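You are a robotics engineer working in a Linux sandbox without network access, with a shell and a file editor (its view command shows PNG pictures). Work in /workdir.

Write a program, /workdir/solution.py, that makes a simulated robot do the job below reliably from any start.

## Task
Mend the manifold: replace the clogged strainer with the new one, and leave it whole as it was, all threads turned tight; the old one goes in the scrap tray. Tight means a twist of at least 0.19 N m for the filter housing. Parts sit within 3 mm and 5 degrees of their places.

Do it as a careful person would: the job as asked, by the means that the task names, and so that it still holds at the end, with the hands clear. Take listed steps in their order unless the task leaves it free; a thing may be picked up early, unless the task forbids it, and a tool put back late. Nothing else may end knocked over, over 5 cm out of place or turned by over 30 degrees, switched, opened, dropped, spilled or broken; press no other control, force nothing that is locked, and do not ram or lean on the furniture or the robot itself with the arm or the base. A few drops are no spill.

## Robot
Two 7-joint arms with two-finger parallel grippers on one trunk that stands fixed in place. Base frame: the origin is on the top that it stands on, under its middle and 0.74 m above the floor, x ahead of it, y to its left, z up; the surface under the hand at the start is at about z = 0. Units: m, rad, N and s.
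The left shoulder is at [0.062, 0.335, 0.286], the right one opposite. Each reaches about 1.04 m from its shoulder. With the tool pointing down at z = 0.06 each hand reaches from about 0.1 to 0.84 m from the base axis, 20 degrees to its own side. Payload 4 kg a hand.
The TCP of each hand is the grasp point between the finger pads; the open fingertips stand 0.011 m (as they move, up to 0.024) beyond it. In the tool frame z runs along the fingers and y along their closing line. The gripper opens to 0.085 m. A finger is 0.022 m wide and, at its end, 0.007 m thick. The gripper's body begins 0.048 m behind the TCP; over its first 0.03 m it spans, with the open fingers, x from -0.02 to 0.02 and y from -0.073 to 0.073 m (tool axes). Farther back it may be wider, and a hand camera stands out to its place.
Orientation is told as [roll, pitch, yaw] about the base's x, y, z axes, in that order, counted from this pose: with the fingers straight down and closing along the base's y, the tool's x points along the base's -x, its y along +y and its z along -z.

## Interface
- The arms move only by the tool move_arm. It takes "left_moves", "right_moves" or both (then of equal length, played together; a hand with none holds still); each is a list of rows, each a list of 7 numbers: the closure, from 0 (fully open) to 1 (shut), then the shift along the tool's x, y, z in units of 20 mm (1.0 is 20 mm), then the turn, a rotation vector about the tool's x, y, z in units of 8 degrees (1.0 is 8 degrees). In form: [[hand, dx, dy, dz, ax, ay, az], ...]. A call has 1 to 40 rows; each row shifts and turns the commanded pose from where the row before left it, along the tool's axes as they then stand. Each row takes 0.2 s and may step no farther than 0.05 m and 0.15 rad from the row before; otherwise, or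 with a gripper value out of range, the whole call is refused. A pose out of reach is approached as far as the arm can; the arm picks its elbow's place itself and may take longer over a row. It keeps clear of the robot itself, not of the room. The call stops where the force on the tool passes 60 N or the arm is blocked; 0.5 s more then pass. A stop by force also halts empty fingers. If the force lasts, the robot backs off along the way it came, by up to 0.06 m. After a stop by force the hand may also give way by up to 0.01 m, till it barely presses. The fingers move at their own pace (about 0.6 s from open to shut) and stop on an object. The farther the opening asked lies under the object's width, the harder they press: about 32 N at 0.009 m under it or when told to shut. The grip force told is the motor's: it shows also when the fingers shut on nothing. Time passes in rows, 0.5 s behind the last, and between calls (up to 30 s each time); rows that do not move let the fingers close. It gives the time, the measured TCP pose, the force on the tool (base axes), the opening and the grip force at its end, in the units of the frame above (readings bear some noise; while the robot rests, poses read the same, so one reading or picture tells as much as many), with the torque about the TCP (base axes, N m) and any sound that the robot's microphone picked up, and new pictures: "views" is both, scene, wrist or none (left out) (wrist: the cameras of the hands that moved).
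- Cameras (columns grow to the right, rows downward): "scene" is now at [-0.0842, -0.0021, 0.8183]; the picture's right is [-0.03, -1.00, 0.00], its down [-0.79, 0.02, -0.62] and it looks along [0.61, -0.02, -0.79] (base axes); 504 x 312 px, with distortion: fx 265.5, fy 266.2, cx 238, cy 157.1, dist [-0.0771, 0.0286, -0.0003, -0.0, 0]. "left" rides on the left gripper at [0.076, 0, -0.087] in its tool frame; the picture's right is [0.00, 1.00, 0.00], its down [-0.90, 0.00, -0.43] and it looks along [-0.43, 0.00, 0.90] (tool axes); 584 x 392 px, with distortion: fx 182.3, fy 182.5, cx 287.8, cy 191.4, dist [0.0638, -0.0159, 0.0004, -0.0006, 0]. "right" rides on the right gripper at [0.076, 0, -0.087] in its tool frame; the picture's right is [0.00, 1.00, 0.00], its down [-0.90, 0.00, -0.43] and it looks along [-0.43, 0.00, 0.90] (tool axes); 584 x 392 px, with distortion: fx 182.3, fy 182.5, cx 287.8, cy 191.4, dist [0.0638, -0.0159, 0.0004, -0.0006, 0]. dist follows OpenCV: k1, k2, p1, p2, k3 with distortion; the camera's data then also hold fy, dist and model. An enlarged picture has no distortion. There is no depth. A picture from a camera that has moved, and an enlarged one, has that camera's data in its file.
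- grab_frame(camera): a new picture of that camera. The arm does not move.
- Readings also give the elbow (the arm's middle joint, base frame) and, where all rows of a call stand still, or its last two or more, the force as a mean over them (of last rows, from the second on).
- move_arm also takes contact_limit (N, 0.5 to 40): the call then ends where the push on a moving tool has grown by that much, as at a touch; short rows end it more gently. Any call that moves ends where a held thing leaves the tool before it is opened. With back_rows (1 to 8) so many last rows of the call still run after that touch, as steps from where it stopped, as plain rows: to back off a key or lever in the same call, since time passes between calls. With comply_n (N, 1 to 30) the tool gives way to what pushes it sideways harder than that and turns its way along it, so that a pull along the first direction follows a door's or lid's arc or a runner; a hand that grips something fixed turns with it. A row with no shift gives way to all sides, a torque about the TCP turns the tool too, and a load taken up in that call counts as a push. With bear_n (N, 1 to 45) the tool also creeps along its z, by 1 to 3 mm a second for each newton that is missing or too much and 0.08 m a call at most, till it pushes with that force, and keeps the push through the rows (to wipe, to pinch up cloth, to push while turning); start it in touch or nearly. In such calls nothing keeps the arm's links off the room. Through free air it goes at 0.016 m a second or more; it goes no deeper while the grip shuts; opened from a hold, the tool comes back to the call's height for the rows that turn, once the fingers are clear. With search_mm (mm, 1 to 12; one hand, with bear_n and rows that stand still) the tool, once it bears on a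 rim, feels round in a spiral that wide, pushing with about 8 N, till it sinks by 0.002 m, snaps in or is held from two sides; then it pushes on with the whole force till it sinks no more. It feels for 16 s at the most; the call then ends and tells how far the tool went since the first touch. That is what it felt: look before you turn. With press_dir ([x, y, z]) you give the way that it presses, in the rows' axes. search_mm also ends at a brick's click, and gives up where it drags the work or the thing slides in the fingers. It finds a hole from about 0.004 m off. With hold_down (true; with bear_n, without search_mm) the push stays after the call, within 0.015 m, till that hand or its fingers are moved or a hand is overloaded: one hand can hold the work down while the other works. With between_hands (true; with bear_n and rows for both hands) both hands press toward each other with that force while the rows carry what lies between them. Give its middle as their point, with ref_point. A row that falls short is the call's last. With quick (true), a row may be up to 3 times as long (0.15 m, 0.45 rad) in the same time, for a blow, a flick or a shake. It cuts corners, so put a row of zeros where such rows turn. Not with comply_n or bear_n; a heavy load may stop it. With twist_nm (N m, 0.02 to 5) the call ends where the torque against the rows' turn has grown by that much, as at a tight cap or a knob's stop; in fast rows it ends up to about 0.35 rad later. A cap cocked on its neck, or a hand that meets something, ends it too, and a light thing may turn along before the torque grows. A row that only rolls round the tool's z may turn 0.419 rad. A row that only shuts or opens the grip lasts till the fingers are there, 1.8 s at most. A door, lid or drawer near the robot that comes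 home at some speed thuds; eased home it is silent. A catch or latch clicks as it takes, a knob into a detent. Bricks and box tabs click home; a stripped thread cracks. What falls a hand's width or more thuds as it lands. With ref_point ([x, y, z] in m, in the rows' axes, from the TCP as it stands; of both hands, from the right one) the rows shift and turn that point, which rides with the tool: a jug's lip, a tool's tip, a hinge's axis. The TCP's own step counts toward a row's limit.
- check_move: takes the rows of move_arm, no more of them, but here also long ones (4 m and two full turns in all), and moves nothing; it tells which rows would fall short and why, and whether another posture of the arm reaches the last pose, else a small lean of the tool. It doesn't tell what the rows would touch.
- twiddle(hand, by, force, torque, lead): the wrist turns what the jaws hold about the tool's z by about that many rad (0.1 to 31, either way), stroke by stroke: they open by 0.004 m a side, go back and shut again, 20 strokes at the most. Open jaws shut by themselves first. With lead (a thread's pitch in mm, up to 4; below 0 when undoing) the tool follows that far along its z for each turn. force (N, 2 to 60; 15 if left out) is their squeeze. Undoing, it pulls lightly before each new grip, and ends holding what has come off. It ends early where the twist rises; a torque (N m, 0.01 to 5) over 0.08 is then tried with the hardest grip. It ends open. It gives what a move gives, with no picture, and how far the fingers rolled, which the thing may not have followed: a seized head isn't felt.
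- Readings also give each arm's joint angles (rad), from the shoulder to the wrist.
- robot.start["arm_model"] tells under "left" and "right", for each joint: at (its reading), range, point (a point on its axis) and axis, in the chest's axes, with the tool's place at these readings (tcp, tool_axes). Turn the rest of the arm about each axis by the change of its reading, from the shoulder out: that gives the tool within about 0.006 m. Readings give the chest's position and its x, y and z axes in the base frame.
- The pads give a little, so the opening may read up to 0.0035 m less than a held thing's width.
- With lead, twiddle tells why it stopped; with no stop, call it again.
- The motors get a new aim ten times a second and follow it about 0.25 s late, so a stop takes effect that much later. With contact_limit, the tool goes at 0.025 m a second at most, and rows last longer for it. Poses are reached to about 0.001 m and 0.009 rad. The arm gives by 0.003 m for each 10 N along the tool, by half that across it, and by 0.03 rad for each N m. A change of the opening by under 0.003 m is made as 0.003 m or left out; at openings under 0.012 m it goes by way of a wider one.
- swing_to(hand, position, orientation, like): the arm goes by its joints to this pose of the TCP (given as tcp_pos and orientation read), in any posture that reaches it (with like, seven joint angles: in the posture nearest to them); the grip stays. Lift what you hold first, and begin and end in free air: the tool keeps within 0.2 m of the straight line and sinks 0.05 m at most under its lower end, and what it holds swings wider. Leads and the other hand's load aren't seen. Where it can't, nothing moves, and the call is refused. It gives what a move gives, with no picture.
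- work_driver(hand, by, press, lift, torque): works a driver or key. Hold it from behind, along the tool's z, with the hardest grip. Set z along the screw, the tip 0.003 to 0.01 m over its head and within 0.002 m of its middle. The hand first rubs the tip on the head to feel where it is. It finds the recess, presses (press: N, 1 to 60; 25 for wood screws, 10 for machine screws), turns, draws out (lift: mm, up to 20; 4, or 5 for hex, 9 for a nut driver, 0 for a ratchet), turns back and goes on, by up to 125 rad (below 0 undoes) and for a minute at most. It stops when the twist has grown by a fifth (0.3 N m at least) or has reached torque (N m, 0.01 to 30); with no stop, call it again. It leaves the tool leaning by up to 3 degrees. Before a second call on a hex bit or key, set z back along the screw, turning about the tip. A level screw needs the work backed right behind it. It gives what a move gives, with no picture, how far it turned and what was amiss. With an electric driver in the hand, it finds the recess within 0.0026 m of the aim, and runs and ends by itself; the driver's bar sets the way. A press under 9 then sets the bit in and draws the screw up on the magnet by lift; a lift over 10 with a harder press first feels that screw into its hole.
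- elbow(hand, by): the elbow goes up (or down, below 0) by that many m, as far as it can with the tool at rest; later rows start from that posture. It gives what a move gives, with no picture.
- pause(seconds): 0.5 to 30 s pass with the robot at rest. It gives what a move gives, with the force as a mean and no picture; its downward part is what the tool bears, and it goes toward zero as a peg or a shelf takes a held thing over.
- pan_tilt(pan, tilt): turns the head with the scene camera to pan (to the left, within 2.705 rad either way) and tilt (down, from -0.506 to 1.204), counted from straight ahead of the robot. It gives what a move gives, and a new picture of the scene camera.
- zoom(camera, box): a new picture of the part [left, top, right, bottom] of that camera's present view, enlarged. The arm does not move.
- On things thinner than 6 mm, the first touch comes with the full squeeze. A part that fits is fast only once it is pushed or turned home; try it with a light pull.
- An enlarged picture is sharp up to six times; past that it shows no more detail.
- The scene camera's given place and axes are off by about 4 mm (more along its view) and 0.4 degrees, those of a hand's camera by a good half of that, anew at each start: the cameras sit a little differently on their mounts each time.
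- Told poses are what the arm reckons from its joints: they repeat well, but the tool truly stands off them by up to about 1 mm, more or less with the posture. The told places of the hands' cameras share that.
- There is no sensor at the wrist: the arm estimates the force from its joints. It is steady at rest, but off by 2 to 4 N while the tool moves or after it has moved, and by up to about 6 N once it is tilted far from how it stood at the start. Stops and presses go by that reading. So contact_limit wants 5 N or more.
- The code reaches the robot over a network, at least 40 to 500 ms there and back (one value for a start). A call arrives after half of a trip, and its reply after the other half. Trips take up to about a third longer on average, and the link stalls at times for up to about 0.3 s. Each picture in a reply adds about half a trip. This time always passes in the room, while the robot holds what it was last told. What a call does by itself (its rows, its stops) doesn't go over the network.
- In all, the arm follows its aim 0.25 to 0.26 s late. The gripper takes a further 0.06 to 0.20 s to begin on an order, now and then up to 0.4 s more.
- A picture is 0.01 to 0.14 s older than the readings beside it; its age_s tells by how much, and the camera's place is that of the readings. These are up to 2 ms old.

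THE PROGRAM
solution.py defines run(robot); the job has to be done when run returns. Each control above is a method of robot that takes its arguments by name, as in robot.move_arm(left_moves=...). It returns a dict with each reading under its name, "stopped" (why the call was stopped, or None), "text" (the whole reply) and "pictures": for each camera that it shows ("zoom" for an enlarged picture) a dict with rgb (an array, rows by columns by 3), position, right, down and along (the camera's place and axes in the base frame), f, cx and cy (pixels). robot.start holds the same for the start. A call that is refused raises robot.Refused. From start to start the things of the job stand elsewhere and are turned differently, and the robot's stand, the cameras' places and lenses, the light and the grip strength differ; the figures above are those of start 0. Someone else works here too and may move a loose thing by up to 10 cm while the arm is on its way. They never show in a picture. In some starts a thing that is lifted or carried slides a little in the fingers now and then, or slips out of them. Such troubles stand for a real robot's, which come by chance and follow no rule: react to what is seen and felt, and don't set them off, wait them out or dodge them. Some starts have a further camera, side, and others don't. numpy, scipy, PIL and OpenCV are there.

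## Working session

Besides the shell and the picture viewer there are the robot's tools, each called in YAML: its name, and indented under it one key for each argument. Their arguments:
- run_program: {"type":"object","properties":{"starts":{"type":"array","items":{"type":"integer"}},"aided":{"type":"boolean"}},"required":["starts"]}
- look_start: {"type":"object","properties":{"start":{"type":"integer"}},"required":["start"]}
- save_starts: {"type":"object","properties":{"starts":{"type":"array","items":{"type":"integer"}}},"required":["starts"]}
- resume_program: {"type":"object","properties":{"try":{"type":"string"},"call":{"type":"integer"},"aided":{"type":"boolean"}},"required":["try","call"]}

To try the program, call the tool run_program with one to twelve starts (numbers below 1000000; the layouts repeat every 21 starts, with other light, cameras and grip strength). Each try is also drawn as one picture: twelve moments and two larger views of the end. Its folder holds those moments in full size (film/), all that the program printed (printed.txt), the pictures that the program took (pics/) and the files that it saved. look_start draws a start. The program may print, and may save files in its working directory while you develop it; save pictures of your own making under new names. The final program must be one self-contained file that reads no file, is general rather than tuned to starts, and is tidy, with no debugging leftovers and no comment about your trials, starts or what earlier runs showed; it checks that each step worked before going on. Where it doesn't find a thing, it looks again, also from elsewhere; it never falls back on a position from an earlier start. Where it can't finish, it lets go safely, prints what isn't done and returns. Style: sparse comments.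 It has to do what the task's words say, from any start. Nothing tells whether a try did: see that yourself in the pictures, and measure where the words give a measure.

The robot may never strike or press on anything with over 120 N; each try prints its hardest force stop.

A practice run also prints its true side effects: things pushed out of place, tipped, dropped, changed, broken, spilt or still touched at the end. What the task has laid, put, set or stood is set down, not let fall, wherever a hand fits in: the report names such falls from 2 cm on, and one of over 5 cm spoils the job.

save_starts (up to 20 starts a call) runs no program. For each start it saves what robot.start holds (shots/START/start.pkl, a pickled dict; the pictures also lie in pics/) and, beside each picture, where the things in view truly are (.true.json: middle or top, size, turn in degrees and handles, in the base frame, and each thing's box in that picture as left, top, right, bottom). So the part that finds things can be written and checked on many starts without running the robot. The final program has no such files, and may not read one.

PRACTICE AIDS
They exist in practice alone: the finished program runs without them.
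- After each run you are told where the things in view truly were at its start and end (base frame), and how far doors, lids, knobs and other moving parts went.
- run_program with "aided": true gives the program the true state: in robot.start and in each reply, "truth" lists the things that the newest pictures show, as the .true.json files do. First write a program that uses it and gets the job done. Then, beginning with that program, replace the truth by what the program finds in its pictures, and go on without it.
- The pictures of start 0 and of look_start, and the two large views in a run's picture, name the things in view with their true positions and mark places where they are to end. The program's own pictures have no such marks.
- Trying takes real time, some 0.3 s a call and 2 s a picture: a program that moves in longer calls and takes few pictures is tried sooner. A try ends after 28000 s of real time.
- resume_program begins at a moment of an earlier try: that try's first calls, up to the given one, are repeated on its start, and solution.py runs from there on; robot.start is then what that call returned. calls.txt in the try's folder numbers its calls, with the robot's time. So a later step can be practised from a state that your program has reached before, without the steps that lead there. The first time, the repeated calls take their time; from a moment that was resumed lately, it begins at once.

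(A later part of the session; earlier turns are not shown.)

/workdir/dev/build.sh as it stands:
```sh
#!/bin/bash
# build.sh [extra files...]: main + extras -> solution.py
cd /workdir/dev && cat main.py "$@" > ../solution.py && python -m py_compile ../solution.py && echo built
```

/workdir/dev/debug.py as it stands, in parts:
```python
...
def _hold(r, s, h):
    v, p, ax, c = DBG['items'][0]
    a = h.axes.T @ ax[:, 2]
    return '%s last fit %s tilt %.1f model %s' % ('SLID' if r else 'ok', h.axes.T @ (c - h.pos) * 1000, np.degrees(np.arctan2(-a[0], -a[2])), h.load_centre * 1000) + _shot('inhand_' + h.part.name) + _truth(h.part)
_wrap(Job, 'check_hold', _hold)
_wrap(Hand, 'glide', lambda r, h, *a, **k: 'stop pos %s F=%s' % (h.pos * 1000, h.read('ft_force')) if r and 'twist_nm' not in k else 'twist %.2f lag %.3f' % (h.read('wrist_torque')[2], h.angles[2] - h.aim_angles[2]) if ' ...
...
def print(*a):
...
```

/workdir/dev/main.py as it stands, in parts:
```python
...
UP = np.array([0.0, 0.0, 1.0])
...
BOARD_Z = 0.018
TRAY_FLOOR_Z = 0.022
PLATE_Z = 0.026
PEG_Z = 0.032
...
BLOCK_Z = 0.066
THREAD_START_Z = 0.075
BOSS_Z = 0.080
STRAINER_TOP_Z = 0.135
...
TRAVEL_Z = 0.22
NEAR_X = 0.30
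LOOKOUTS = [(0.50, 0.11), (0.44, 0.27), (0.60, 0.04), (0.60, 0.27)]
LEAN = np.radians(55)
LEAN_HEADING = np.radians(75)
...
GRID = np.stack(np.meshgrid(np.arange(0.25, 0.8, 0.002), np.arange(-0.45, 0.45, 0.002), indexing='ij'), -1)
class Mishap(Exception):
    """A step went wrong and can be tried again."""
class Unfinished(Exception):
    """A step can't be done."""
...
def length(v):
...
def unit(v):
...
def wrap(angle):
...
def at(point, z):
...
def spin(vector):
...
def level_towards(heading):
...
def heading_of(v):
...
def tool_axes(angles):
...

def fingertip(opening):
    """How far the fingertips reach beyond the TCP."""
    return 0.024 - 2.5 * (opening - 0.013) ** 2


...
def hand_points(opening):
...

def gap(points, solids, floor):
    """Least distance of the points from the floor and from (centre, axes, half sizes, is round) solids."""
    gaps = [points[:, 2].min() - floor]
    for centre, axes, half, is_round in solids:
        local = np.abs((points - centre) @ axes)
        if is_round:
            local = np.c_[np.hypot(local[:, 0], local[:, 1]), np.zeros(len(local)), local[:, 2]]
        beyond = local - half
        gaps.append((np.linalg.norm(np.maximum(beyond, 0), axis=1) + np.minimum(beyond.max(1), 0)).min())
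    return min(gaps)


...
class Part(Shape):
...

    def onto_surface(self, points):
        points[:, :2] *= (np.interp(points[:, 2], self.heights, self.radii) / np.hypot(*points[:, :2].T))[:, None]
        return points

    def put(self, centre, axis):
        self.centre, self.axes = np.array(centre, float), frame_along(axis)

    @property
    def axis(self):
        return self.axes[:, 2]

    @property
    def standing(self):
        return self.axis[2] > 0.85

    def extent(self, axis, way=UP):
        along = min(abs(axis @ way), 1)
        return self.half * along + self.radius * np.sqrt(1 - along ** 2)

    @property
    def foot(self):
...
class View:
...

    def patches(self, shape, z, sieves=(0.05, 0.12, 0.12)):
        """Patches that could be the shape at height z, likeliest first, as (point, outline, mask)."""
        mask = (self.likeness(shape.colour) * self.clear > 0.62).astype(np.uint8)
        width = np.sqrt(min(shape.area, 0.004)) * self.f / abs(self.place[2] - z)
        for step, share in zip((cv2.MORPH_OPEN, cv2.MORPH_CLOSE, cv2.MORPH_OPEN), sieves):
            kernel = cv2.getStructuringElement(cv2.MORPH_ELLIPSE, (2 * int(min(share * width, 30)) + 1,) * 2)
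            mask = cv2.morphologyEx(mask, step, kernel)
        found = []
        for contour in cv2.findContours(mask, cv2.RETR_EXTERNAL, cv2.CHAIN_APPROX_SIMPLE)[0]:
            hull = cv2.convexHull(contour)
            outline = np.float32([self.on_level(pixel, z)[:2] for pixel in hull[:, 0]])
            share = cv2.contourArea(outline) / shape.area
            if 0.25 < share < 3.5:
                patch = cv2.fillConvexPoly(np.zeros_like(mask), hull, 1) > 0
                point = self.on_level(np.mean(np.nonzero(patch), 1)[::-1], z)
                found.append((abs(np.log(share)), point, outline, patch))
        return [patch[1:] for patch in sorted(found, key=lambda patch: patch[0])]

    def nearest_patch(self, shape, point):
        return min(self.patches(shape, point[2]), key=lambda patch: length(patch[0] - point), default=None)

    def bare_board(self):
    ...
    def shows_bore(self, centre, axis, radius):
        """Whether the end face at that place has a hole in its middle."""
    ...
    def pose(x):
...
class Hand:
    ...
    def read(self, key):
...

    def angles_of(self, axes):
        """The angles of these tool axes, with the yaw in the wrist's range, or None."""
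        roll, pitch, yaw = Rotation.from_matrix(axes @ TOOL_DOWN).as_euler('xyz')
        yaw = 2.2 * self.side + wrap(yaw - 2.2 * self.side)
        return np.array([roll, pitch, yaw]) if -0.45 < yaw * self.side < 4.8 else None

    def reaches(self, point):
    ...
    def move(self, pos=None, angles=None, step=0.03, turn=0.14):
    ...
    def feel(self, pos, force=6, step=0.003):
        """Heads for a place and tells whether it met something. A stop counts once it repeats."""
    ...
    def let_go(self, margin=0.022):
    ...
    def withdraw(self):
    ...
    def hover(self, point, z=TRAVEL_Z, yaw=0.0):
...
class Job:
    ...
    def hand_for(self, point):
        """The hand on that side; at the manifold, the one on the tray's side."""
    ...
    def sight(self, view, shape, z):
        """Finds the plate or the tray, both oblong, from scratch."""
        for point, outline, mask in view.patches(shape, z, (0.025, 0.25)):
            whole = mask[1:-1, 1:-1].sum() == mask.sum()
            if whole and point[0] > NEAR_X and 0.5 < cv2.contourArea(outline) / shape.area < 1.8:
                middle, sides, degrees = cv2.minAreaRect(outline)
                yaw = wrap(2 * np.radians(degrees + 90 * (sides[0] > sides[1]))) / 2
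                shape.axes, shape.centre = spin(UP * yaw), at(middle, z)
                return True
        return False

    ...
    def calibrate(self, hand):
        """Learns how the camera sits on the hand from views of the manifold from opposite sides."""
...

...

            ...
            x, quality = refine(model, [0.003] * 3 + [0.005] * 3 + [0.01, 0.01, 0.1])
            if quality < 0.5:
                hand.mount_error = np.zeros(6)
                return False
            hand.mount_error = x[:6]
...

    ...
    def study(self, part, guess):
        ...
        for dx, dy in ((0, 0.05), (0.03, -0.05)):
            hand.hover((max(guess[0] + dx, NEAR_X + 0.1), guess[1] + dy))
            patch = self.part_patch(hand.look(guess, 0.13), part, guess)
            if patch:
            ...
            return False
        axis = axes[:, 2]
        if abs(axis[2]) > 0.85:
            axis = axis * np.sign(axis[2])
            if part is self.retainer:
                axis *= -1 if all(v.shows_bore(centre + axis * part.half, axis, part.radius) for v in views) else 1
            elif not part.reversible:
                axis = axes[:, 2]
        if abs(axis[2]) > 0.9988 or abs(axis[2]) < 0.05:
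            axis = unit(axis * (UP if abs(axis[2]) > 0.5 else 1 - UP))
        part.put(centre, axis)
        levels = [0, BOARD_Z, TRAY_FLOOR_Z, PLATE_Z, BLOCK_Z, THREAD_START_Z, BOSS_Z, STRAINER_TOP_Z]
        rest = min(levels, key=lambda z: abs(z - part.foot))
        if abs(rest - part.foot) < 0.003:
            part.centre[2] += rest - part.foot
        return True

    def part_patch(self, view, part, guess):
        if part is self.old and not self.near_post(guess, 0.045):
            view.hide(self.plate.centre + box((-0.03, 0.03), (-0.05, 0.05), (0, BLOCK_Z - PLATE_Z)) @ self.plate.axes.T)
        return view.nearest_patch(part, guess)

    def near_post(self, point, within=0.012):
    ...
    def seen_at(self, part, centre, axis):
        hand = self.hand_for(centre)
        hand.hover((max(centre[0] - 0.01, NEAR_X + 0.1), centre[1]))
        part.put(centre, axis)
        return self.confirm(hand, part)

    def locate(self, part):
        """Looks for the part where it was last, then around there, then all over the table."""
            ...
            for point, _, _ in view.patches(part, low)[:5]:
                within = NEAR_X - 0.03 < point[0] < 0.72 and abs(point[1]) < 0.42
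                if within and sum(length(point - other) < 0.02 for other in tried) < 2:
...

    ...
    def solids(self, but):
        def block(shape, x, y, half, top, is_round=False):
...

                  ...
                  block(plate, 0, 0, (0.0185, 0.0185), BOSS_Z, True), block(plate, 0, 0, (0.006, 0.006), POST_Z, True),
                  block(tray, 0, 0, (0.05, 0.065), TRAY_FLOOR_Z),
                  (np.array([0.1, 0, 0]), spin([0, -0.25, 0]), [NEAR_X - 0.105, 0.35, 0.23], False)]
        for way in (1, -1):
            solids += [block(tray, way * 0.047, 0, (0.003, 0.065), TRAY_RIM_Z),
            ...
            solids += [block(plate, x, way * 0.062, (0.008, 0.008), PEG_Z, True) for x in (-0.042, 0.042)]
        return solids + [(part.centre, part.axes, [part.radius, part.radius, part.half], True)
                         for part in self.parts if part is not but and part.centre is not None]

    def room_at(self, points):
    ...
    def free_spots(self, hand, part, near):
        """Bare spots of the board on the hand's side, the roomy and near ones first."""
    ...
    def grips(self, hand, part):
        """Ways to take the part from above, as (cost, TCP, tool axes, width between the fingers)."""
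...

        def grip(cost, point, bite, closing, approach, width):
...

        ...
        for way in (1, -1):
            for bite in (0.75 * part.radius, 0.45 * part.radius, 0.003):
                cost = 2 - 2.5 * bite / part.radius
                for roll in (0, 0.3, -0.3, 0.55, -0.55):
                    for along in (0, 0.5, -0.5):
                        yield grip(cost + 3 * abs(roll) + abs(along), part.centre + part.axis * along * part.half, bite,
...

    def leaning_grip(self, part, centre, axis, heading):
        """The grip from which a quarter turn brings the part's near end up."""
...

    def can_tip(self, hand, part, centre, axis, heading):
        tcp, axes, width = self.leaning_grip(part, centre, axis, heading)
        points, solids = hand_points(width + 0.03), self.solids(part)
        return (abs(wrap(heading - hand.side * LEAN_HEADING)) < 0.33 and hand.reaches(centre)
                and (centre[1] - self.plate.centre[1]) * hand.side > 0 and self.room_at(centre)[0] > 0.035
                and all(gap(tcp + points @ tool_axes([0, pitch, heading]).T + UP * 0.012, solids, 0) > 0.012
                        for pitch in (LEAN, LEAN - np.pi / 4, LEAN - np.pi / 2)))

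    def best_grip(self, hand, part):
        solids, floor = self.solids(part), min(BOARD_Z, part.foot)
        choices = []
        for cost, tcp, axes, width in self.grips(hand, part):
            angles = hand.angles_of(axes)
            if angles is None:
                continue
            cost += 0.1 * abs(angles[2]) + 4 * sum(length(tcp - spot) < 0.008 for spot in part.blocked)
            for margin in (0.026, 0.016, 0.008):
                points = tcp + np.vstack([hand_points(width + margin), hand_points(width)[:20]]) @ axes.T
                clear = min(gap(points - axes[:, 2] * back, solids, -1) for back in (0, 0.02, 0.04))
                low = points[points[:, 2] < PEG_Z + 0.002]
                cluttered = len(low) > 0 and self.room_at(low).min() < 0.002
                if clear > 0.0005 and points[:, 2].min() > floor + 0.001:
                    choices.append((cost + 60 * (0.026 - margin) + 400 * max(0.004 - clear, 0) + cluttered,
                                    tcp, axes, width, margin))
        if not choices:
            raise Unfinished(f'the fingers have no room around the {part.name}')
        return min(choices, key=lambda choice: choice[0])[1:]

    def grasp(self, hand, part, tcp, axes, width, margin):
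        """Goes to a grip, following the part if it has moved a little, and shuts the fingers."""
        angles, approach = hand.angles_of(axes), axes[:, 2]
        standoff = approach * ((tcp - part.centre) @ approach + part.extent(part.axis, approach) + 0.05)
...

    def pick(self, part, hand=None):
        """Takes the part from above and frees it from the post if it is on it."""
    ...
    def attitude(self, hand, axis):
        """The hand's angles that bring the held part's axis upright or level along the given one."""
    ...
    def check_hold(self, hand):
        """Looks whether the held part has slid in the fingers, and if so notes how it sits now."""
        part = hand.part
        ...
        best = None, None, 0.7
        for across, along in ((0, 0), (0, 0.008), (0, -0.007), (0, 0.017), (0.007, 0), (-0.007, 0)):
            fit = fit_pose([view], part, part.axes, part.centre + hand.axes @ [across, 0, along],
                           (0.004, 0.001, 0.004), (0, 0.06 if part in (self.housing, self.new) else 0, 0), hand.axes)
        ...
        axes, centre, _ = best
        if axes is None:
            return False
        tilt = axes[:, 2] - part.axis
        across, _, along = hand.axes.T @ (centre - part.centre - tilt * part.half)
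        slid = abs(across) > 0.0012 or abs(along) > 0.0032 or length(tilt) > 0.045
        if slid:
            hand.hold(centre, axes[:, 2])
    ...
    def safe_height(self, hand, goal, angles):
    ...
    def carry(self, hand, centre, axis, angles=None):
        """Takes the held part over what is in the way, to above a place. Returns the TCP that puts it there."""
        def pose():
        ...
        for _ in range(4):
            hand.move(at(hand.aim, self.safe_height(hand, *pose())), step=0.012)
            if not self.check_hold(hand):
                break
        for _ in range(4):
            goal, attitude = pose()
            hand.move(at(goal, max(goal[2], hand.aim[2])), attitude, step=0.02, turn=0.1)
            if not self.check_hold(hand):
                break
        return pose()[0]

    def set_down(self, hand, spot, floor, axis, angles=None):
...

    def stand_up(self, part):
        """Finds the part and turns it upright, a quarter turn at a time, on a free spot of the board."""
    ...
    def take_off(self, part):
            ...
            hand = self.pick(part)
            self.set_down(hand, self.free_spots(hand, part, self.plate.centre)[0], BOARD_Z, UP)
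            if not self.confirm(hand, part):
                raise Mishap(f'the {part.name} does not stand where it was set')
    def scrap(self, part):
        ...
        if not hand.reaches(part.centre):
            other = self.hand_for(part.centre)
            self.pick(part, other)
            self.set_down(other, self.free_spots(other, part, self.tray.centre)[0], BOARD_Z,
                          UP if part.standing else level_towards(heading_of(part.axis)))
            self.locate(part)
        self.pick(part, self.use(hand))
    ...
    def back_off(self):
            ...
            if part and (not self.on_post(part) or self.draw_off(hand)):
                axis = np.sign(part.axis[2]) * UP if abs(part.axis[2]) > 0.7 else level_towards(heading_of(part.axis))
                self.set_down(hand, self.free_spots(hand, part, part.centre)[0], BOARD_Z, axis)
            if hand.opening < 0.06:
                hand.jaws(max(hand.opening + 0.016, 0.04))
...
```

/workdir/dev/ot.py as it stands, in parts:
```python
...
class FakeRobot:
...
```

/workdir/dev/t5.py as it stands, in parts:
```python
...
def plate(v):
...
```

View /workdir/m0.png

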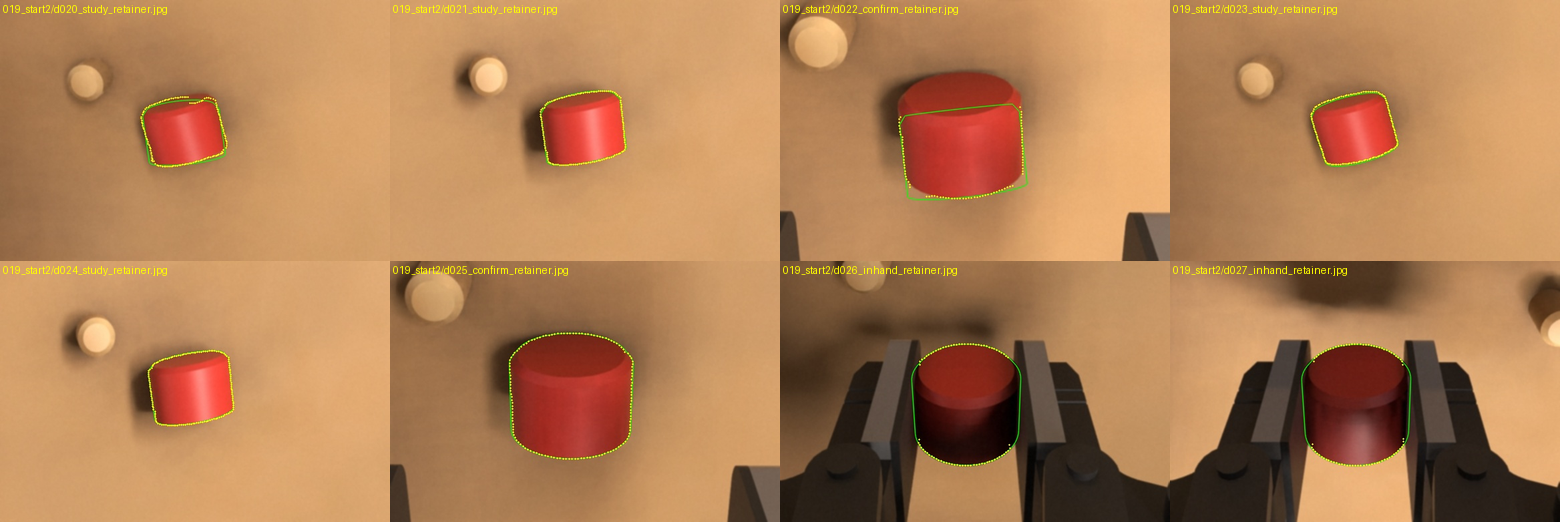

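```bash
cd /workdir; python - <<'E'
s=open('dev/main.py').read()
def rep(a,b,n=1):
    global s
    assert s.count(a)==n,(s.count(a),a)
    s=s.replace(a,b)
rep("NEAR_X = 0.30\n","LEAFLET_X = 0.30\nLEAFLET_AXES = Rotation.from_euler('y', -0.46).as_matrix()\n")
rep("point[0] > NEAR_X and","point[0] > LEAFLET_X and")
# patches
rep("def patches(self, shape, z, sieves=(0.05, 0.12, 0.12)):","def patches(self, shape, z, sieves=(0.05, 0.12, 0.12), level=0.62):")
rep("* self.clear > 0.62)","* self.clear > level)")
rep("""        return min(self.patches(shape, point[2]), key=lambda patch: length(patch[0] - point), default=None)
""","""        found = [(length(patch[0] - point) + doubt, patch) for level, doubt in ((0.62, 0), (0.42, 0.04))
                 for patch in self.patches(shape, point[2], level=level)]
        return min(found, key=lambda entry: entry[0])[1] if found else None
""")
# study
rep("""            hand.hover((max(guess[0] + dx, NEAR_X + 0.1), guess[1] + dy))
""","""            hand.hover(lookout(guess + [dx, dy, 0]))
""")
rep("""        hand.hover((max(centre[0] - 0.01, NEAR_X + 0.1), centre[1]))
""","""        hand.hover(lookout(centre - [0.01, 0, 0]))
""")
rep("""def fingertip(opening):""","""def lookout(point):
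    return np.clip(point[:2], (LEAFLET_X + 0.1, -0.42), (0.66, 0.42))


def fingertip(opening):""")
a=s.index("        if quality < 0.5:\n            return False\n        axis = axes[:, 2]")
b=s.index("    def part_patch(")
s=s[:a]+"""        axis = axes[:, 2]
        foot = centre[2] - part.extent(axis)
        if quality < (0.5 if part is self.old else 0.55) or foot < -0.006:
            return False
        if abs(axis[2]) > 0.85 and part is not self.housing:
            axis = axis * np.sign(axis[2])
            if part is self.retainer and all(v.shows_bore(centre + axis * part.half, axis, part.radius) for v in views):
                axis = -axis
        # With nothing near to lean on, it stands or lies flat on the board.
        in_the_open = self.room_at(centre)[0] > part.size and abs(foot - BOARD_Z) < 0.008
        flat = unit(axis * (UP if abs(axis[2]) > 0.7 else 1 - UP))
        part.put(centre, flat if in_the_open or flat @ axis > 0.9988 else axis)
        levels = [0, BOARD_Z, TRAY_FLOOR_Z, PLATE_Z, BLOCK_Z, THREAD_START_Z, BOSS_Z, STRAINER_TOP_Z]
        rest = BOARD_Z if in_the_open else min(levels, key=lambda z: abs(z - part.foot))
        if in_the_open or abs(rest - part.foot) < 0.003:
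            part.centre[2] += rest - part.foot
        return True

"""+s[b:]
rep("within = NEAR_X - 0.03 < point[0] < 0.72 and abs(point[1]) < 0.42","within = LEAFLET_X - 0.06 < point[0] < 0.70 and abs(point[1]) < 0.40")
# solids
rep("""                  block(tray, 0, 0, (0.05, 0.065), TRAY_FLOOR_Z),
                  (np.array([0.1, 0, 0]), spin([0, -0.25, 0]), [NEAR_X - 0.105, 0.35, 0.23], False)]
""","""                  block(tray, 0, 0, (0.05, 0.065), TRAY_FLOOR_Z)]
""")
rep("""        return solids + [(part.centre, part.axes, [part.radius, part.radius, part.half], True)
                         for part in self.parts if part is not but and part.centre is not None]
""","""        # The leaflet leans back from its foot, and is behind whatever has rolled towards it.
        parts, face = [part for part in self.parts if part.centre is not None], LEAFLET_AXES[:, 0]
        front = min(LEAFLET_X * face[0], *(part.centre @ face - part.extent(part.axis, face) for part in parts))
        solids.append((LEAFLET_AXES @ [front - 0.1, 0, 0.03], LEAFLET_AXES, [0.1, 0.27, 0.17], False))
        return solids + [(part.centre, part.axes, [part.radius, part.radius, part.half], True)
                         for part in parts if part is not but]
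""")
# grips
rep("""            for bite in (0.75 * part.radius, 0.45 * part.radius, 0.003):
                cost = 2 - 2.5 * bite / part.radius
                for roll in (0, 0.3, -0.3, 0.55, -0.55):
""","""            for bite in (0.75 * part.radius, 0.45 * part.radius, 0.003, 0, -0.15 * part.radius):
                cost = 2 - 2.5 * bite / part.radius + 600 * max(0.003 - bite, 0)
                for roll in np.arange(-4, 5) * 0.14:
""")
a=s.index("    def can_tip(")
b=s.index("    def grasp(")
s=s[:a]+'''    def can_tip(self, hand, part, centre, axis, heading):
        if not (abs(wrap(heading - hand.side * LEAN_HEADING)) < 0.33 and hand.reaches(centre)
                and (centre[1] - self.plate.centre[1]) * hand.side > 0 and self.room_at(centre)[0] > 0.035):
            return False
        tcp, axes, width = self.leaning_grip(part, centre, axis, heading)
        points, solids = hand_points(width + 0.02) + (tcp - centre) @ axes, self.solids(part)
        after = at(centre, BOARD_Z + part.extent(axis, level_towards(heading)))
        return (gap(centre + points @ axes.T, solids) > 0.008
                and gap(after + points @ tool_axes([0, LEAN - np.pi / 2, heading]).T, solids) > 0.008)

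    def best_grip(self, hand, part):
        solids, best = self.solids(part), (np.inf,)
        board = at(self.plate.centre - self.plate.axes[:, 0] * 0.04, 0), self.plate.axes, [0.17, 0.35, BOARD_Z], False
        for cost, tcp, axes, width in sorted(self.grips(hand, part), key=lambda grip: grip[0]):
            angles = hand.angles_of(axes)
            if angles is None or cost > best[0]:
                continue
            cost += 0.1 * abs(angles[2]) + 4 * sum(length(tcp - spot) < 0.008 for spot in part.blocked)
            for margin in (0.026, 0.016, 0.008, 0.005):
                points = tcp + np.vstack([hand_points(width + margin), hand_points(width)]) @ axes.T
                clear = gap(np.vstack([points - axes[:, 2] * back for back in (0, 0.02, 0.04)]), solids)
                low = points[points[:, 2] < PEG_Z + 0.002]
                cluttered = len(low) > 0 and self.room_at(low).min() < 0.002
                total = cost + 60 * (0.026 - margin) + cluttered + np.interp(clear, (-0.003, 0.0005, 0.004), (12, 1.5, 0))
                if clear > -0.003 and gap(points, [board], 0) > 0.001 and total < best[0]:
                    best = total, tcp, axes, width, margin
        if len(best) == 1:
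            raise Unfinished(f'the fingers have no room around the {part.name}')
        return best[1:]

'''+s[b:]
rep("def gap(points, solids, floor):","def gap(points, solids, floor=-np.inf):")
# check_hold / carry
rep('''        """Looks whether the held part has slid in the fingers, and if so notes how it sits now."""''',
    '''        """Tells whether the held part has slid in the fingers (None if unclear), and notes how it sits now."""''')
rep("""        for across, along in ((0, 0), (0, 0.008), (0, -0.007), (0, 0.017), (0.007, 0), (-0.007, 0)):
""","""        slides = [(0, along) for along in np.arange(0, part.bite + 0.004, 0.008)]
        for across, along in slides + [(0, -0.007), (0.007, 0), (-0.007, 0)]:
""")
rep("""        if axes is None:
            return False
        tilt""","""        if axes is None:
            return None
        tilt""")
rep("""        slid = abs(across) > 0.0012 or abs(along) > 0.0032 or length(tilt) > 0.045
""","""        slid = bool(abs(across) > 0.0012 or abs(along) > 0.0032 or length(tilt) > 0.045)
""")
rep("""            hand.move(at(hand.aim, self.safe_height(hand, *pose())), step=0.012)
            if not self.check_hold(hand):
                break
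        for _ in range(4):
""","""            hand.move(at(hand.aim, self.safe_height(hand, *pose())), step=0.012)
            slid = self.check_hold(hand)
            if not slid:
                break
            if hand.bite < 0.4 * hand.part.bite and not self.near_post(hand.part.centre, 0.05):
                raise Mishap(f'the {hand.part.name} has slid to the fingertips')
        if slid is None:
            hand.move(hand.aim + UP * hand.part.bite, step=0.012)
        for _ in range(4):
""")
rep("""    def angles_of(self, axes):""",'''    @property
    def bite(self):
        """How far the fingers reach down the held part."""
        return fingertip(self.opening) - self.load_centre[2] + self.part.extent(self.load_axes[:, 2])

    def angles_of(self, axes):''')
# put_aside
rep("""    def stand_up(self, part):""",'''    def put_aside(self, hand, near):
        """Sets the held part down, standing or lying as it is, where there is room for the hand too."""
        part, solids = hand.part, self.solids(hand.part)
        axis = np.sign(part.axis[2]) * UP if abs(part.axis[2]) > 0.7 else level_towards(heading_of(part.axis))
        points = (hand_points(hand.opening + 0.016) - hand.load_centre) @ tool_axes(self.attitude(hand, axis)).T
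        spot = max(self.free_spots(hand, part, near),
                   key=lambda spot: min(gap(at(spot, BOARD_Z + part.extent(axis)) + points, solids), 0.01))
        self.set_down(hand, spot, BOARD_Z, axis)

    def stand_up(self, part):''')
rep("""            self.set_down(hand, self.free_spots(hand, part, self.plate.centre)[0], BOARD_Z, UP)
""","""            self.put_aside(hand, self.plate.centre)
""")
rep("""            other = self.hand_for(part.centre)
            self.pick(part, other)
            self.set_down(other, self.free_spots(other, part, self.tray.centre)[0], BOARD_Z,
                          UP if part.standing else level_towards(heading_of(part.axis)))
""","""            self.put_aside(self.pick(part), self.tray.centre)
""")
rep("""                axis = np.sign(part.axis[2]) * UP if abs(part.axis[2]) > 0.7 else level_towards(heading_of(part.axis))
                self.set_down(hand, self.free_spots(hand, part, part.centre)[0], BOARD_Z, axis)
""","""                self.put_aside(hand, part.centre)
""")
open('dev/main.py','w').write(s)
E
grep -n NEAR_X dev/main.py
cat > dev/v6.py <<'E'
from ot import *
import time
J=Job(FakeRobot())
J.plate.centre=np.array([.53,0,.026]); J.tray.centre=np.array([.55,-.24,.048])
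room=np.zeros(GRID.shape[:2]); room[(GRID[...,0]>.32)&(GRID[...,0]<.66)&(abs(GRID[...,1])<.35)]=1
room[(abs(GRID[...,0]-.53)<.066)&(abs(GRID[...,1])<.086)]=0
J.room=cv2.distanceTransform(room.astype(np.uint8),cv2.DIST_L2,5)*.002
h=J.hands[1]; a=np.radians(26.5); n=np.array([np.cos(a),0,np.sin(a)])
for front in (.255,.265,.275,.282,.29,.297,None):
    R=.0242
    if front:
        c=np.array([front+R*(1-np.sin(a))/np.cos(a),-.1,R])
        while np.hypot(.32-c[0],max(c[2]-.018,0))<R: c+=np.array([-n[2],0,n[0]])*.0002
    else: c=np.array([.42,-.12,.018+R])
    J.housing.put(c,np.array([0,1.,0])); t=time.time()
    try:
        tcp,ax,w,m=J.best_grip(h,J.housing)
        pts=tcp+hand_points(w+m)@ax.T
        print(front,c,'ang',np.degrees(h.angles_of(ax)).round(),'bite %.1f'%(((tcp+ax[:,2]*fingertip(w)-c)@ax[:,2])*1000),'m',m,'clear %.1f'%(gap(pts,J.solids(J.housing))*1000),'%.1fs'%(time.time()-t))
    except Unfinished as e: print(front,c,e,'%.1fs'%(time.time()-t))
t=time.time(); sp=J.free_spots(h,J.housing,J.plate.centre); print(len(sp)); pts=hand_points(.05); so=J.solids(J.housing)
[gap(pts,so) for s in sp]; print(time.time()-t)
E
cd dev; python v6.py
```

```text
0.255 [ 0.27  -0.1    0.024] ang [-32.   0. -90.] bite 3.0 m 0.008 clear 4.3 1.6s
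0.265 [ 0.28  -0.1    0.024] ang [-24.   0. -90.] bite 0.0 m 0.005 clear 3.1 2.0s
0.275 [ 0.29  -0.1    0.024] ang [ -8.   0. -90.] bite -3.6 m 0.005 clear -2.2 2.1s
0.282 [ 0.297 -0.1    0.025] ang [-16.   0. -90.] bite -3.6 m 0.005 clear 2.0 2.1s
0.29 [ 0.301 -0.1    0.033] ang [-24.   0. -90.] bite 0.0 m 0.026 clear 0.6 1.7s
0.297 [ 0.305 -0.1    0.037] ang [-32.   0. -90.] bite 0.0 m 0.026 clear 6.2 1.6s
None [ 0.42  -0.12   0.042] ang [  0.   0. -90.] bite 18.1 m 0.026 clear 23.4 0.0s
274
0.13028550148010254
```

```bash
cd /workdir; cat > dev/exp1.py <<'E'

# ======== experiment: awkward places
import zlib
EXP = {'housing': 'gutter', 'retainer': None}
_take_off = Job.take_off
def _take_off2(self, part):
    _take_off(self, part)
    if part.name not in EXP: return
    mode = EXP.pop(part.name) or ['flip', 'drop'][zlib.crc32(self.link.robot.start['pictures']['scene']['rgb'].tobytes()) % 2]
    print('STRESS', part.name, mode)
    hand = self.hand_for(part.centre); heading = hand.side * LEAN_HEADING
    def quarter(after):
        spot = part.centre
        self.grasp(hand, part, *self.leaning_grip(part, part.centre, part.axis, heading), 0.02)
        self.set_down(hand, spot, BOARD_Z, after, np.array([0, LEAN - np.pi / 2, heading]))
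        self.locate(part)
    if mode != 'drop':
        if not self.can_tip(hand, part, part.centre, UP, heading):
            spot = next(s for s in self.free_spots(hand, part, part.centre) if self.can_tip(hand, part, at(s, BOARD_Z + part.half), UP, heading))
            self.set_down(self.pick(part, hand), spot, BOARD_Z, UP); self.locate(part)
        quarter(-level_towards(heading))
        print('STRESS lying, seen', np.round(part.axis, 2).tolist(), 'true', np.round(-level_towards(heading), 2).tolist())
    if mode == 'flip':
        quarter(-UP)
        print('STRESS upended, seen', np.round(part.axis, 2).tolist())
    else:
        self.pick(part, hand)
        axis = UP if part.standing else level_towards(np.sign(part.axis[1]) * np.pi / 2)
        goal = self.carry(hand, np.array([0.305, -0.1, 0.038 + part.extent(axis)]), axis)
        hand.feel(goal)
        hand.let_go(0.008); hand.withdraw()
        self.link('pause', seconds=2)
    raise Mishap('experiment')
Job.take_off = _take_off2
E
sed -i "s/_wrap(Job, 'check_hold', _hold)/_wrap(Job, 'check_hold', _hold)/; s/% ('SLID' if r else 'ok'/% ('SLID' if r else 'UNSURE' if r is None else 'ok'/" dev/debug.py
dev/build.sh debug.py exp1.py
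```

```text
built
```

run_program:
  starts: [3,19,5,0,16,9,8,12]
  aided: true

```text
start 3: the program ran to its end; ended at 1050 s after 610 calls; force stops 0; side effects: none; picture: runs/020_start3/film.png
truly, at the start (base frame, m): new strainer middle [0.469, 0.193, 0.046], turned 134.0 degrees; filter housing middle [0.53, 0.0, 0.114], turned 90.0 degrees; manifold scrap top [0.55, -0.24, 0.022], turned 90.0 degrees; scrap tray middle [0.55, -0.24, 0.033], turned 90.0 degrees; sprayer manifold middle [0.53, 0.0, 0.082], turned 90.0 degrees; sprayer filter board middle [0.49, 0.0, 0.016], turned 90.0 degrees; leaflet middle [0.168, 0.047, 0.133], turned 92.0 degrees
truly, at the end (base frame, m): new strainer middle [0.53, -0.001, 0.108], turned 134.0 degrees; filter housing middle [0.53, 0.0, 0.114], turned 67.0 degrees; clogged strainer middle [0.549, -0.242, 0.05], turned 90.0 degrees; manifold scrap top [0.55, -0.24, 0.022], turned 90.0 degrees; scrap tray middle [0.55, -0.24, 0.033], turned 90.0 degrees; sprayer manifold middle [0.53, 0.0, 0.082], turned 89.0 degrees; sprayer filter board middle [0.49, 0.0, 0.016], turned 90.0 degrees
209 STRESS housing gutter
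253 STRESS lying, seen [-0.25, 0.97, -0.0] true [-0.26, 0.97, -0.0]
289 trying again: experiment
323 trying again: the housing slipped out of the fingers
396 trying again: the housing slipped out of the fingers
493 STRESS retainer drop
497 trying again: the retainer is not where it was
574 trying again: the new strainer slipped out of the fingers
1050 the manifold is mended

start 19: the program ran to its end; ended at 1083 s after 696 calls; force stops 0; side effects: none; picture: runs/020_start19/film.png
truly, at the start (base frame, m): new strainer middle [0.45, 0.134, 0.046], turned -99.0 degrees; filter housing middle [0.53, 0.0, 0.114], turned 90.0 degrees; manifold scrap top [0.55, -0.24, 0.022], turned 90.0 degrees; scrap tray middle [0.55, -0.24, 0.033], turned 90.0 degrees; sprayer manifold middle [0.53, 0.0, 0.082], turned 90.0 degrees; sprayer filter board middle [0.49, 0.0, 0.016], turned 90.0 degrees; leaflet middle [0.156, 0.05, 0.133], turned 90.0 degrees
truly, at the end (base frame, m): new strainer middle [0.53, -0.001, 0.108], turned -99.0 degrees; filter housing middle [0.53, 0.0, 0.114], turned 53.0 degrees; clogged strainer middle [0.539, -0.24, 0.05], turned 90.0 degrees; manifold scrap top [0.539, -0.238, 0.022], turned 90.0 degrees; scrap tray middle [0.539, -0.238, 0.033], turned 90.0 degrees; sprayer manifold middle [0.53, 0.0, 0.082], turned 90.0 degrees; sprayer filter board middle [0.49, 0.0, 0.016], turned 90.0 degrees
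211 STRESS housing gutter
250 STRESS lying, seen [-0.26, 0.97, -0.0] true [-0.26, 0.97, -0.0]
280 trying again: experiment
411 STRESS retainer flip
470 STRESS lying, seen [-0.26, 0.97, -0.0] true [-0.26, 0.97, -0.0]
506 STRESS upended, seen [-0.0, 0.0, -1.0]
506 trying again: experiment
1083 the manifold is mended

start 5: the program ran to its end; ended at 419 s after 245 calls; force stops 0; side effects: none; picture: runs/020_start5/film.png
truly, at the start (base frame, m): new strainer middle [0.643, 0.199, 0.046], turned 27.0 degrees; filter housing middle [0.53, 0.0, 0.114], turned 90.0 degrees; manifold scrap top [0.55, -0.24, 0.022], turned 90.0 degrees; scrap tray middle [0.55, -0.24, 0.033], turned 90.0 degrees; sprayer manifold middle [0.53, 0.0, 0.082], turned 90.0 degrees; sprayer filter board middle [0.49, 0.0, 0.016], turned 90.0 degrees; leaflet middle [0.177, 0.002, 0.133], turned 90.0 degrees
truly, at the end (base frame, m): new strainer middle [0.643, 0.199, 0.046], turned 27.0 degrees; filter retainer middle [0.53, 0.0, 0.144], turned 90.0 degrees; filter housing middle [0.294, -0.112, 0.024], turned 179.0 degrees; clogged strainer middle [0.53, 0.0, 0.108], turned 90.0 degrees; manifold scrap top [0.55, -0.24, 0.022], turned 90.0 degrees; scrap tray middle [0.55, -0.24, 0.033], turned 90.0 degrees; sprayer manifold middle [0.53, 0.0, 0.082], turned 90.0 degrees; sprayer filter board middle [0.49, 0.0, 0.016], turned 90.0 degrees
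220 STRESS housing gutter
261 STRESS lying, seen [-0.24, 0.97, -0.0] true [-0.26, 0.97, -0.0]
291 trying again: experiment
327 trying again: the housing is not where it was
350 trying again: the housing is not where it was
417 could not take off the housing: the housing was not found
419 not done: take off the housing; take off the retainer; put the clogged strainer in the tray; fit the new strainer; press the retainer home; screw the housing tight

start 0: the program ran to its end; ended at 1130 s after 558 calls; force stops 0; side effects: none; picture: runs/020_start0/film.png
truly, at the start (base frame, m): new strainer middle [0.444, 0.085, 0.046], turned -51.0 degrees; filter housing middle [0.53, 0.0, 0.114], turned 90.0 degrees; manifold scrap top [0.55, -0.24, 0.022], turned 90.0 degrees; scrap tray middle [0.55, -0.24, 0.033], turned 90.0 degrees; sprayer manifold middle [0.53, 0.0, 0.082], turned 90.0 degrees; leaflet middle [0.183, -0.012, 0.133], turned 94.0 degrees; sprayer filter board middle [0.49, 0.0, 0.016], turned 90.0 degrees
truly, at the end (base frame, m): new strainer middle [0.529, 0.001, 0.108], turned -51.0 degrees; filter housing middle [0.53, 0.001, 0.114], turned 100.0 degrees; clogged strainer middle [0.55, -0.241, 0.05], turned 90.0 degrees; manifold scrap top [0.55, -0.24, 0.022], turned 90.0 degrees; scrap tray middle [0.55, -0.24, 0.033], turned 90.0 degrees; sprayer manifold middle [0.53, 0.001, 0.082], turned 90.0 degrees; sprayer filter board middle [0.49, 0.0, 0.016], turned 90.0 degrees
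236 STRESS housing gutter
287 STRESS lying, seen [-0.27, 0.96, 0.0] true [-0.26, 0.97, -0.0]
325 trying again: experiment
486 STRESS retainer flip
562 STRESS lying, seen [-0.26, 0.97, -0.0] true [-0.26, 0.97, -0.0]
606 STRESS upended, seen [-0.0, 0.0, -1.0]
606 trying again: experiment
1130 the manifold is mended

start 16: the program ran to its end; ended at 481 s after 250 calls; force stops 0; side effects: none; picture: runs/020_start16/film.png
truly, at the start (base frame, m): new strainer middle [0.519, 0.129, 0.046], turned 23.0 degrees; filter housing middle [0.53, 0.0, 0.114], turned 90.0 degrees; manifold scrap top [0.55, -0.24, 0.022], turned 90.0 degrees; sprayer manifold middle [0.53, 0.0, 0.082], turned 90.0 degrees; leaflet middle [0.2, 0.027, 0.133], turned 90.0 degrees; sprayer filter board middle [0.49, 0.0, 0.016], turned 90.0 degrees; scrap tray middle [0.55, -0.24, 0.033], turned 90.0 degrees
truly, at the end (base frame, m): new strainer middle [0.519, 0.129, 0.046], turned 23.0 degrees; filter retainer middle [0.304, -0.096, 0.008], turned 91.0 degrees; filter housing middle [0.396, -0.11, 0.066], turned 103.0 degrees; clogged strainer middle [0.53, 0.0, 0.108], turned 90.0 degrees; manifold scrap top [0.55, -0.24, 0.022], turned 90.0 degrees; scrap tray middle [0.55, -0.24, 0.033], turned 90.0 degrees; sprayer manifold middle [0.53, 0.0, 0.082], turned 90.0 degrees; sprayer filter board middle [0.49, 0.0, 0.016], turned 90.0 degrees; leaflet middle [0.186, 0.029, 0.133], turned 87.0 degrees
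222 STRESS housing gutter
268 STRESS lying, seen [-0.25, 0.97, -0.0] true [-0.26, 0.97, -0.0]
301 trying again: experiment
438 STRESS retainer drop
468 trying again: experiment
475 could not take off the retainer: the fingers have no room around the retainer
480 not done: take off the retainer; put the clogged strainer in the tray; fit the new strainer; press the retainer home; screw the housing tight

start 9: the program ran to its end; ended at 1176 s after 571 calls; force stops 0; side effects: none; picture: runs/020_start9/film.png
truly, at the start (base frame, m): new strainer middle [0.441, 0.106, 0.046], turned -177.0 degrees; filter housing middle [0.53, 0.0, 0.114], turned 90.0 degrees; manifold scrap top [0.55, -0.24, 0.022], turned 90.0 degrees; scrap tray middle [0.55, -0.24, 0.033], turned 90.0 degrees; sprayer manifold middle [0.53, 0.0, 0.082], turned 90.0 degrees; leaflet middle [0.198, 0.046, 0.133], turned 90.0 degrees; sprayer filter board middle [0.49, 0.0, 0.016], turned 90.0 degrees
truly, at the end (base frame, m): new strainer middle [0.53, 0.001, 0.108], turned -177.0 degrees; filter housing middle [0.53, 0.001, 0.114], turned 66.0 degrees; clogged strainer middle [0.55, -0.241, 0.05], turned 90.0 degrees; manifold scrap top [0.55, -0.239, 0.022], turned 90.0 degrees; scrap tray middle [0.55, -0.239, 0.033], turned 90.0 degrees; sprayer manifold middle [0.53, 0.001, 0.082], turned 90.0 degrees; sprayer filter board middle [0.49, 0.0, 0.016], turned 90.0 degrees; leaflet middle [0.187, 0.048, 0.133], turned 88.0 degrees
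258 STRESS housing gutter
307 STRESS lying, seen [-0.27, 0.96, 0.0] true [-0.26, 0.97, -0.0]
345 trying again: experiment
517 STRESS retainer flip
595 STRESS lying, seen [-0.26, 0.97, -0.0] true [-0.26, 0.97, -0.0]
642 STRESS upended, seen [0.0, -0.0, -1.0]
642 trying again: experiment
1176 the manifold is mended

start 8: the program ran to its end; ended at 1331 s after 660 calls; force stops 0; side effects: none; picture: runs/020_start8/film.png
truly, at the start (base frame, m): new strainer middle [0.592, 0.205, 0.046], turned -34.0 degrees; filter housing middle [0.53, 0.0, 0.114], turned 90.0 degrees; manifold scrap top [0.55, -0.24, 0.022], turned 90.0 degrees; leaflet middle [0.163, -0.008, 0.133], turned 91.0 degrees; sprayer manifold middle [0.53, 0.0, 0.082], turned 90.0 degrees; scrap tray middle [0.55, -0.24, 0.033], turned 90.0 degrees; sprayer filter board middle [0.49, 0.0, 0.016], turned 90.0 degrees
truly, at the end (base frame, m): new strainer middle [0.53, 0.001, 0.108], turned -35.0 degrees; filter housing middle [0.53, 0.001, 0.114], turned 108.0 degrees; clogged strainer middle [0.551, -0.241, 0.05], turned 145.0 degrees; manifold scrap top [0.55, -0.24, 0.022], turned 90.0 degrees; scrap tray middle [0.55, -0.24, 0.033], turned 90.0 degrees; sprayer manifold middle [0.53, 0.001, 0.082], turned 89.0 degrees; sprayer filter board middle [0.49, 0.0, 0.016], turned 90.0 degrees
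261 STRESS housing gutter
310 STRESS lying, seen [-0.27, 0.96, -0.0] true [-0.26, 0.97, -0.0]
347 trying again: experiment
526 STRESS retainer flip
610 STRESS lying, seen [-0.26, 0.97, -0.0] true [-0.26, 0.97, -0.0]
657 STRESS upended, seen [-0.0, 0.0, -1.0]
657 trying again: experiment
748 trying again: the retainer slipped out of the fingers
792 trying again: the clogged strainer slipped out of the fingers
1330 the manifold is mended

start 12: the program crashed; ended at 592 s after 280 calls; force stops 0; side effects: none; picture: runs/020_start12/film.png
truly, at the start (base frame, m): new strainer middle [0.649, 0.138, 0.046], turned -123.0 degrees; filter housing middle [0.53, 0.0, 0.114], turned 90.0 degrees; manifold scrap top [0.55, -0.24, 0.022], turned 90.0 degrees; leaflet middle [0.182, 0.019, 0.133], turned 87.0 degrees; scrap tray middle [0.55, -0.24, 0.033], turned 90.0 degrees; sprayer manifold middle [0.53, 0.0, 0.082], turned 90.0 degrees; sprayer filter board middle [0.49, 0.0, 0.016], turned 90.0 degrees
truly, at the end (base frame, m): new strainer middle [0.649, 0.138, 0.046], turned -123.0 degrees; filter retainer middle [0.43, -0.229, 0.026], turned 112.0 degrees; filter housing middle [0.398, -0.12, 0.066], turned 52.0 degrees; clogged strainer middle [0.53, 0.0, 0.108], turned 90.0 degrees; manifold scrap top [0.55, -0.24, 0.022], turned 90.0 degrees; scrap tray middle [0.55, -0.24, 0.033], turned 90.0 degrees; sprayer manifold middle [0.53, 0.0, 0.082], turned 90.0 degrees; sprayer filter board middle [0.49, 0.0, 0.016], turned 90.0 degrees; leaflet middle [0.181, 0.019, 0.133], turned 87.0 degrees
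245 STRESS housing gutter
293 STRESS lying, seen [-0.25, 0.97, -0.0] true [-0.26, 0.97, -0.0]
329 trying again: experiment
386 trying again: the housing slipped out of the fingers
435 trying again: the housing slipped out of the fingers
591 STRESS retainer flip
Traceback (most recent call last):
  File "solution.py", line 1244, in run
    Job(robot).mend()
    ~~~~~~~~~~~~~~~^^
  File "solution.py", line 1226, in mend
    self.persist(*step)
    ~~~~~~~~~~~~^^^^^^^
  File "solution.py", line 1210, in persist
    return step(*parts)
  File "solution.py", line 1335, in _take_off2
    spot = next(s for s in self.free_spots(hand, part, part.centre) if self.can_tip(hand, part, at(s, BOARD_Z + part.half), UP, heading))
StopIteration
```

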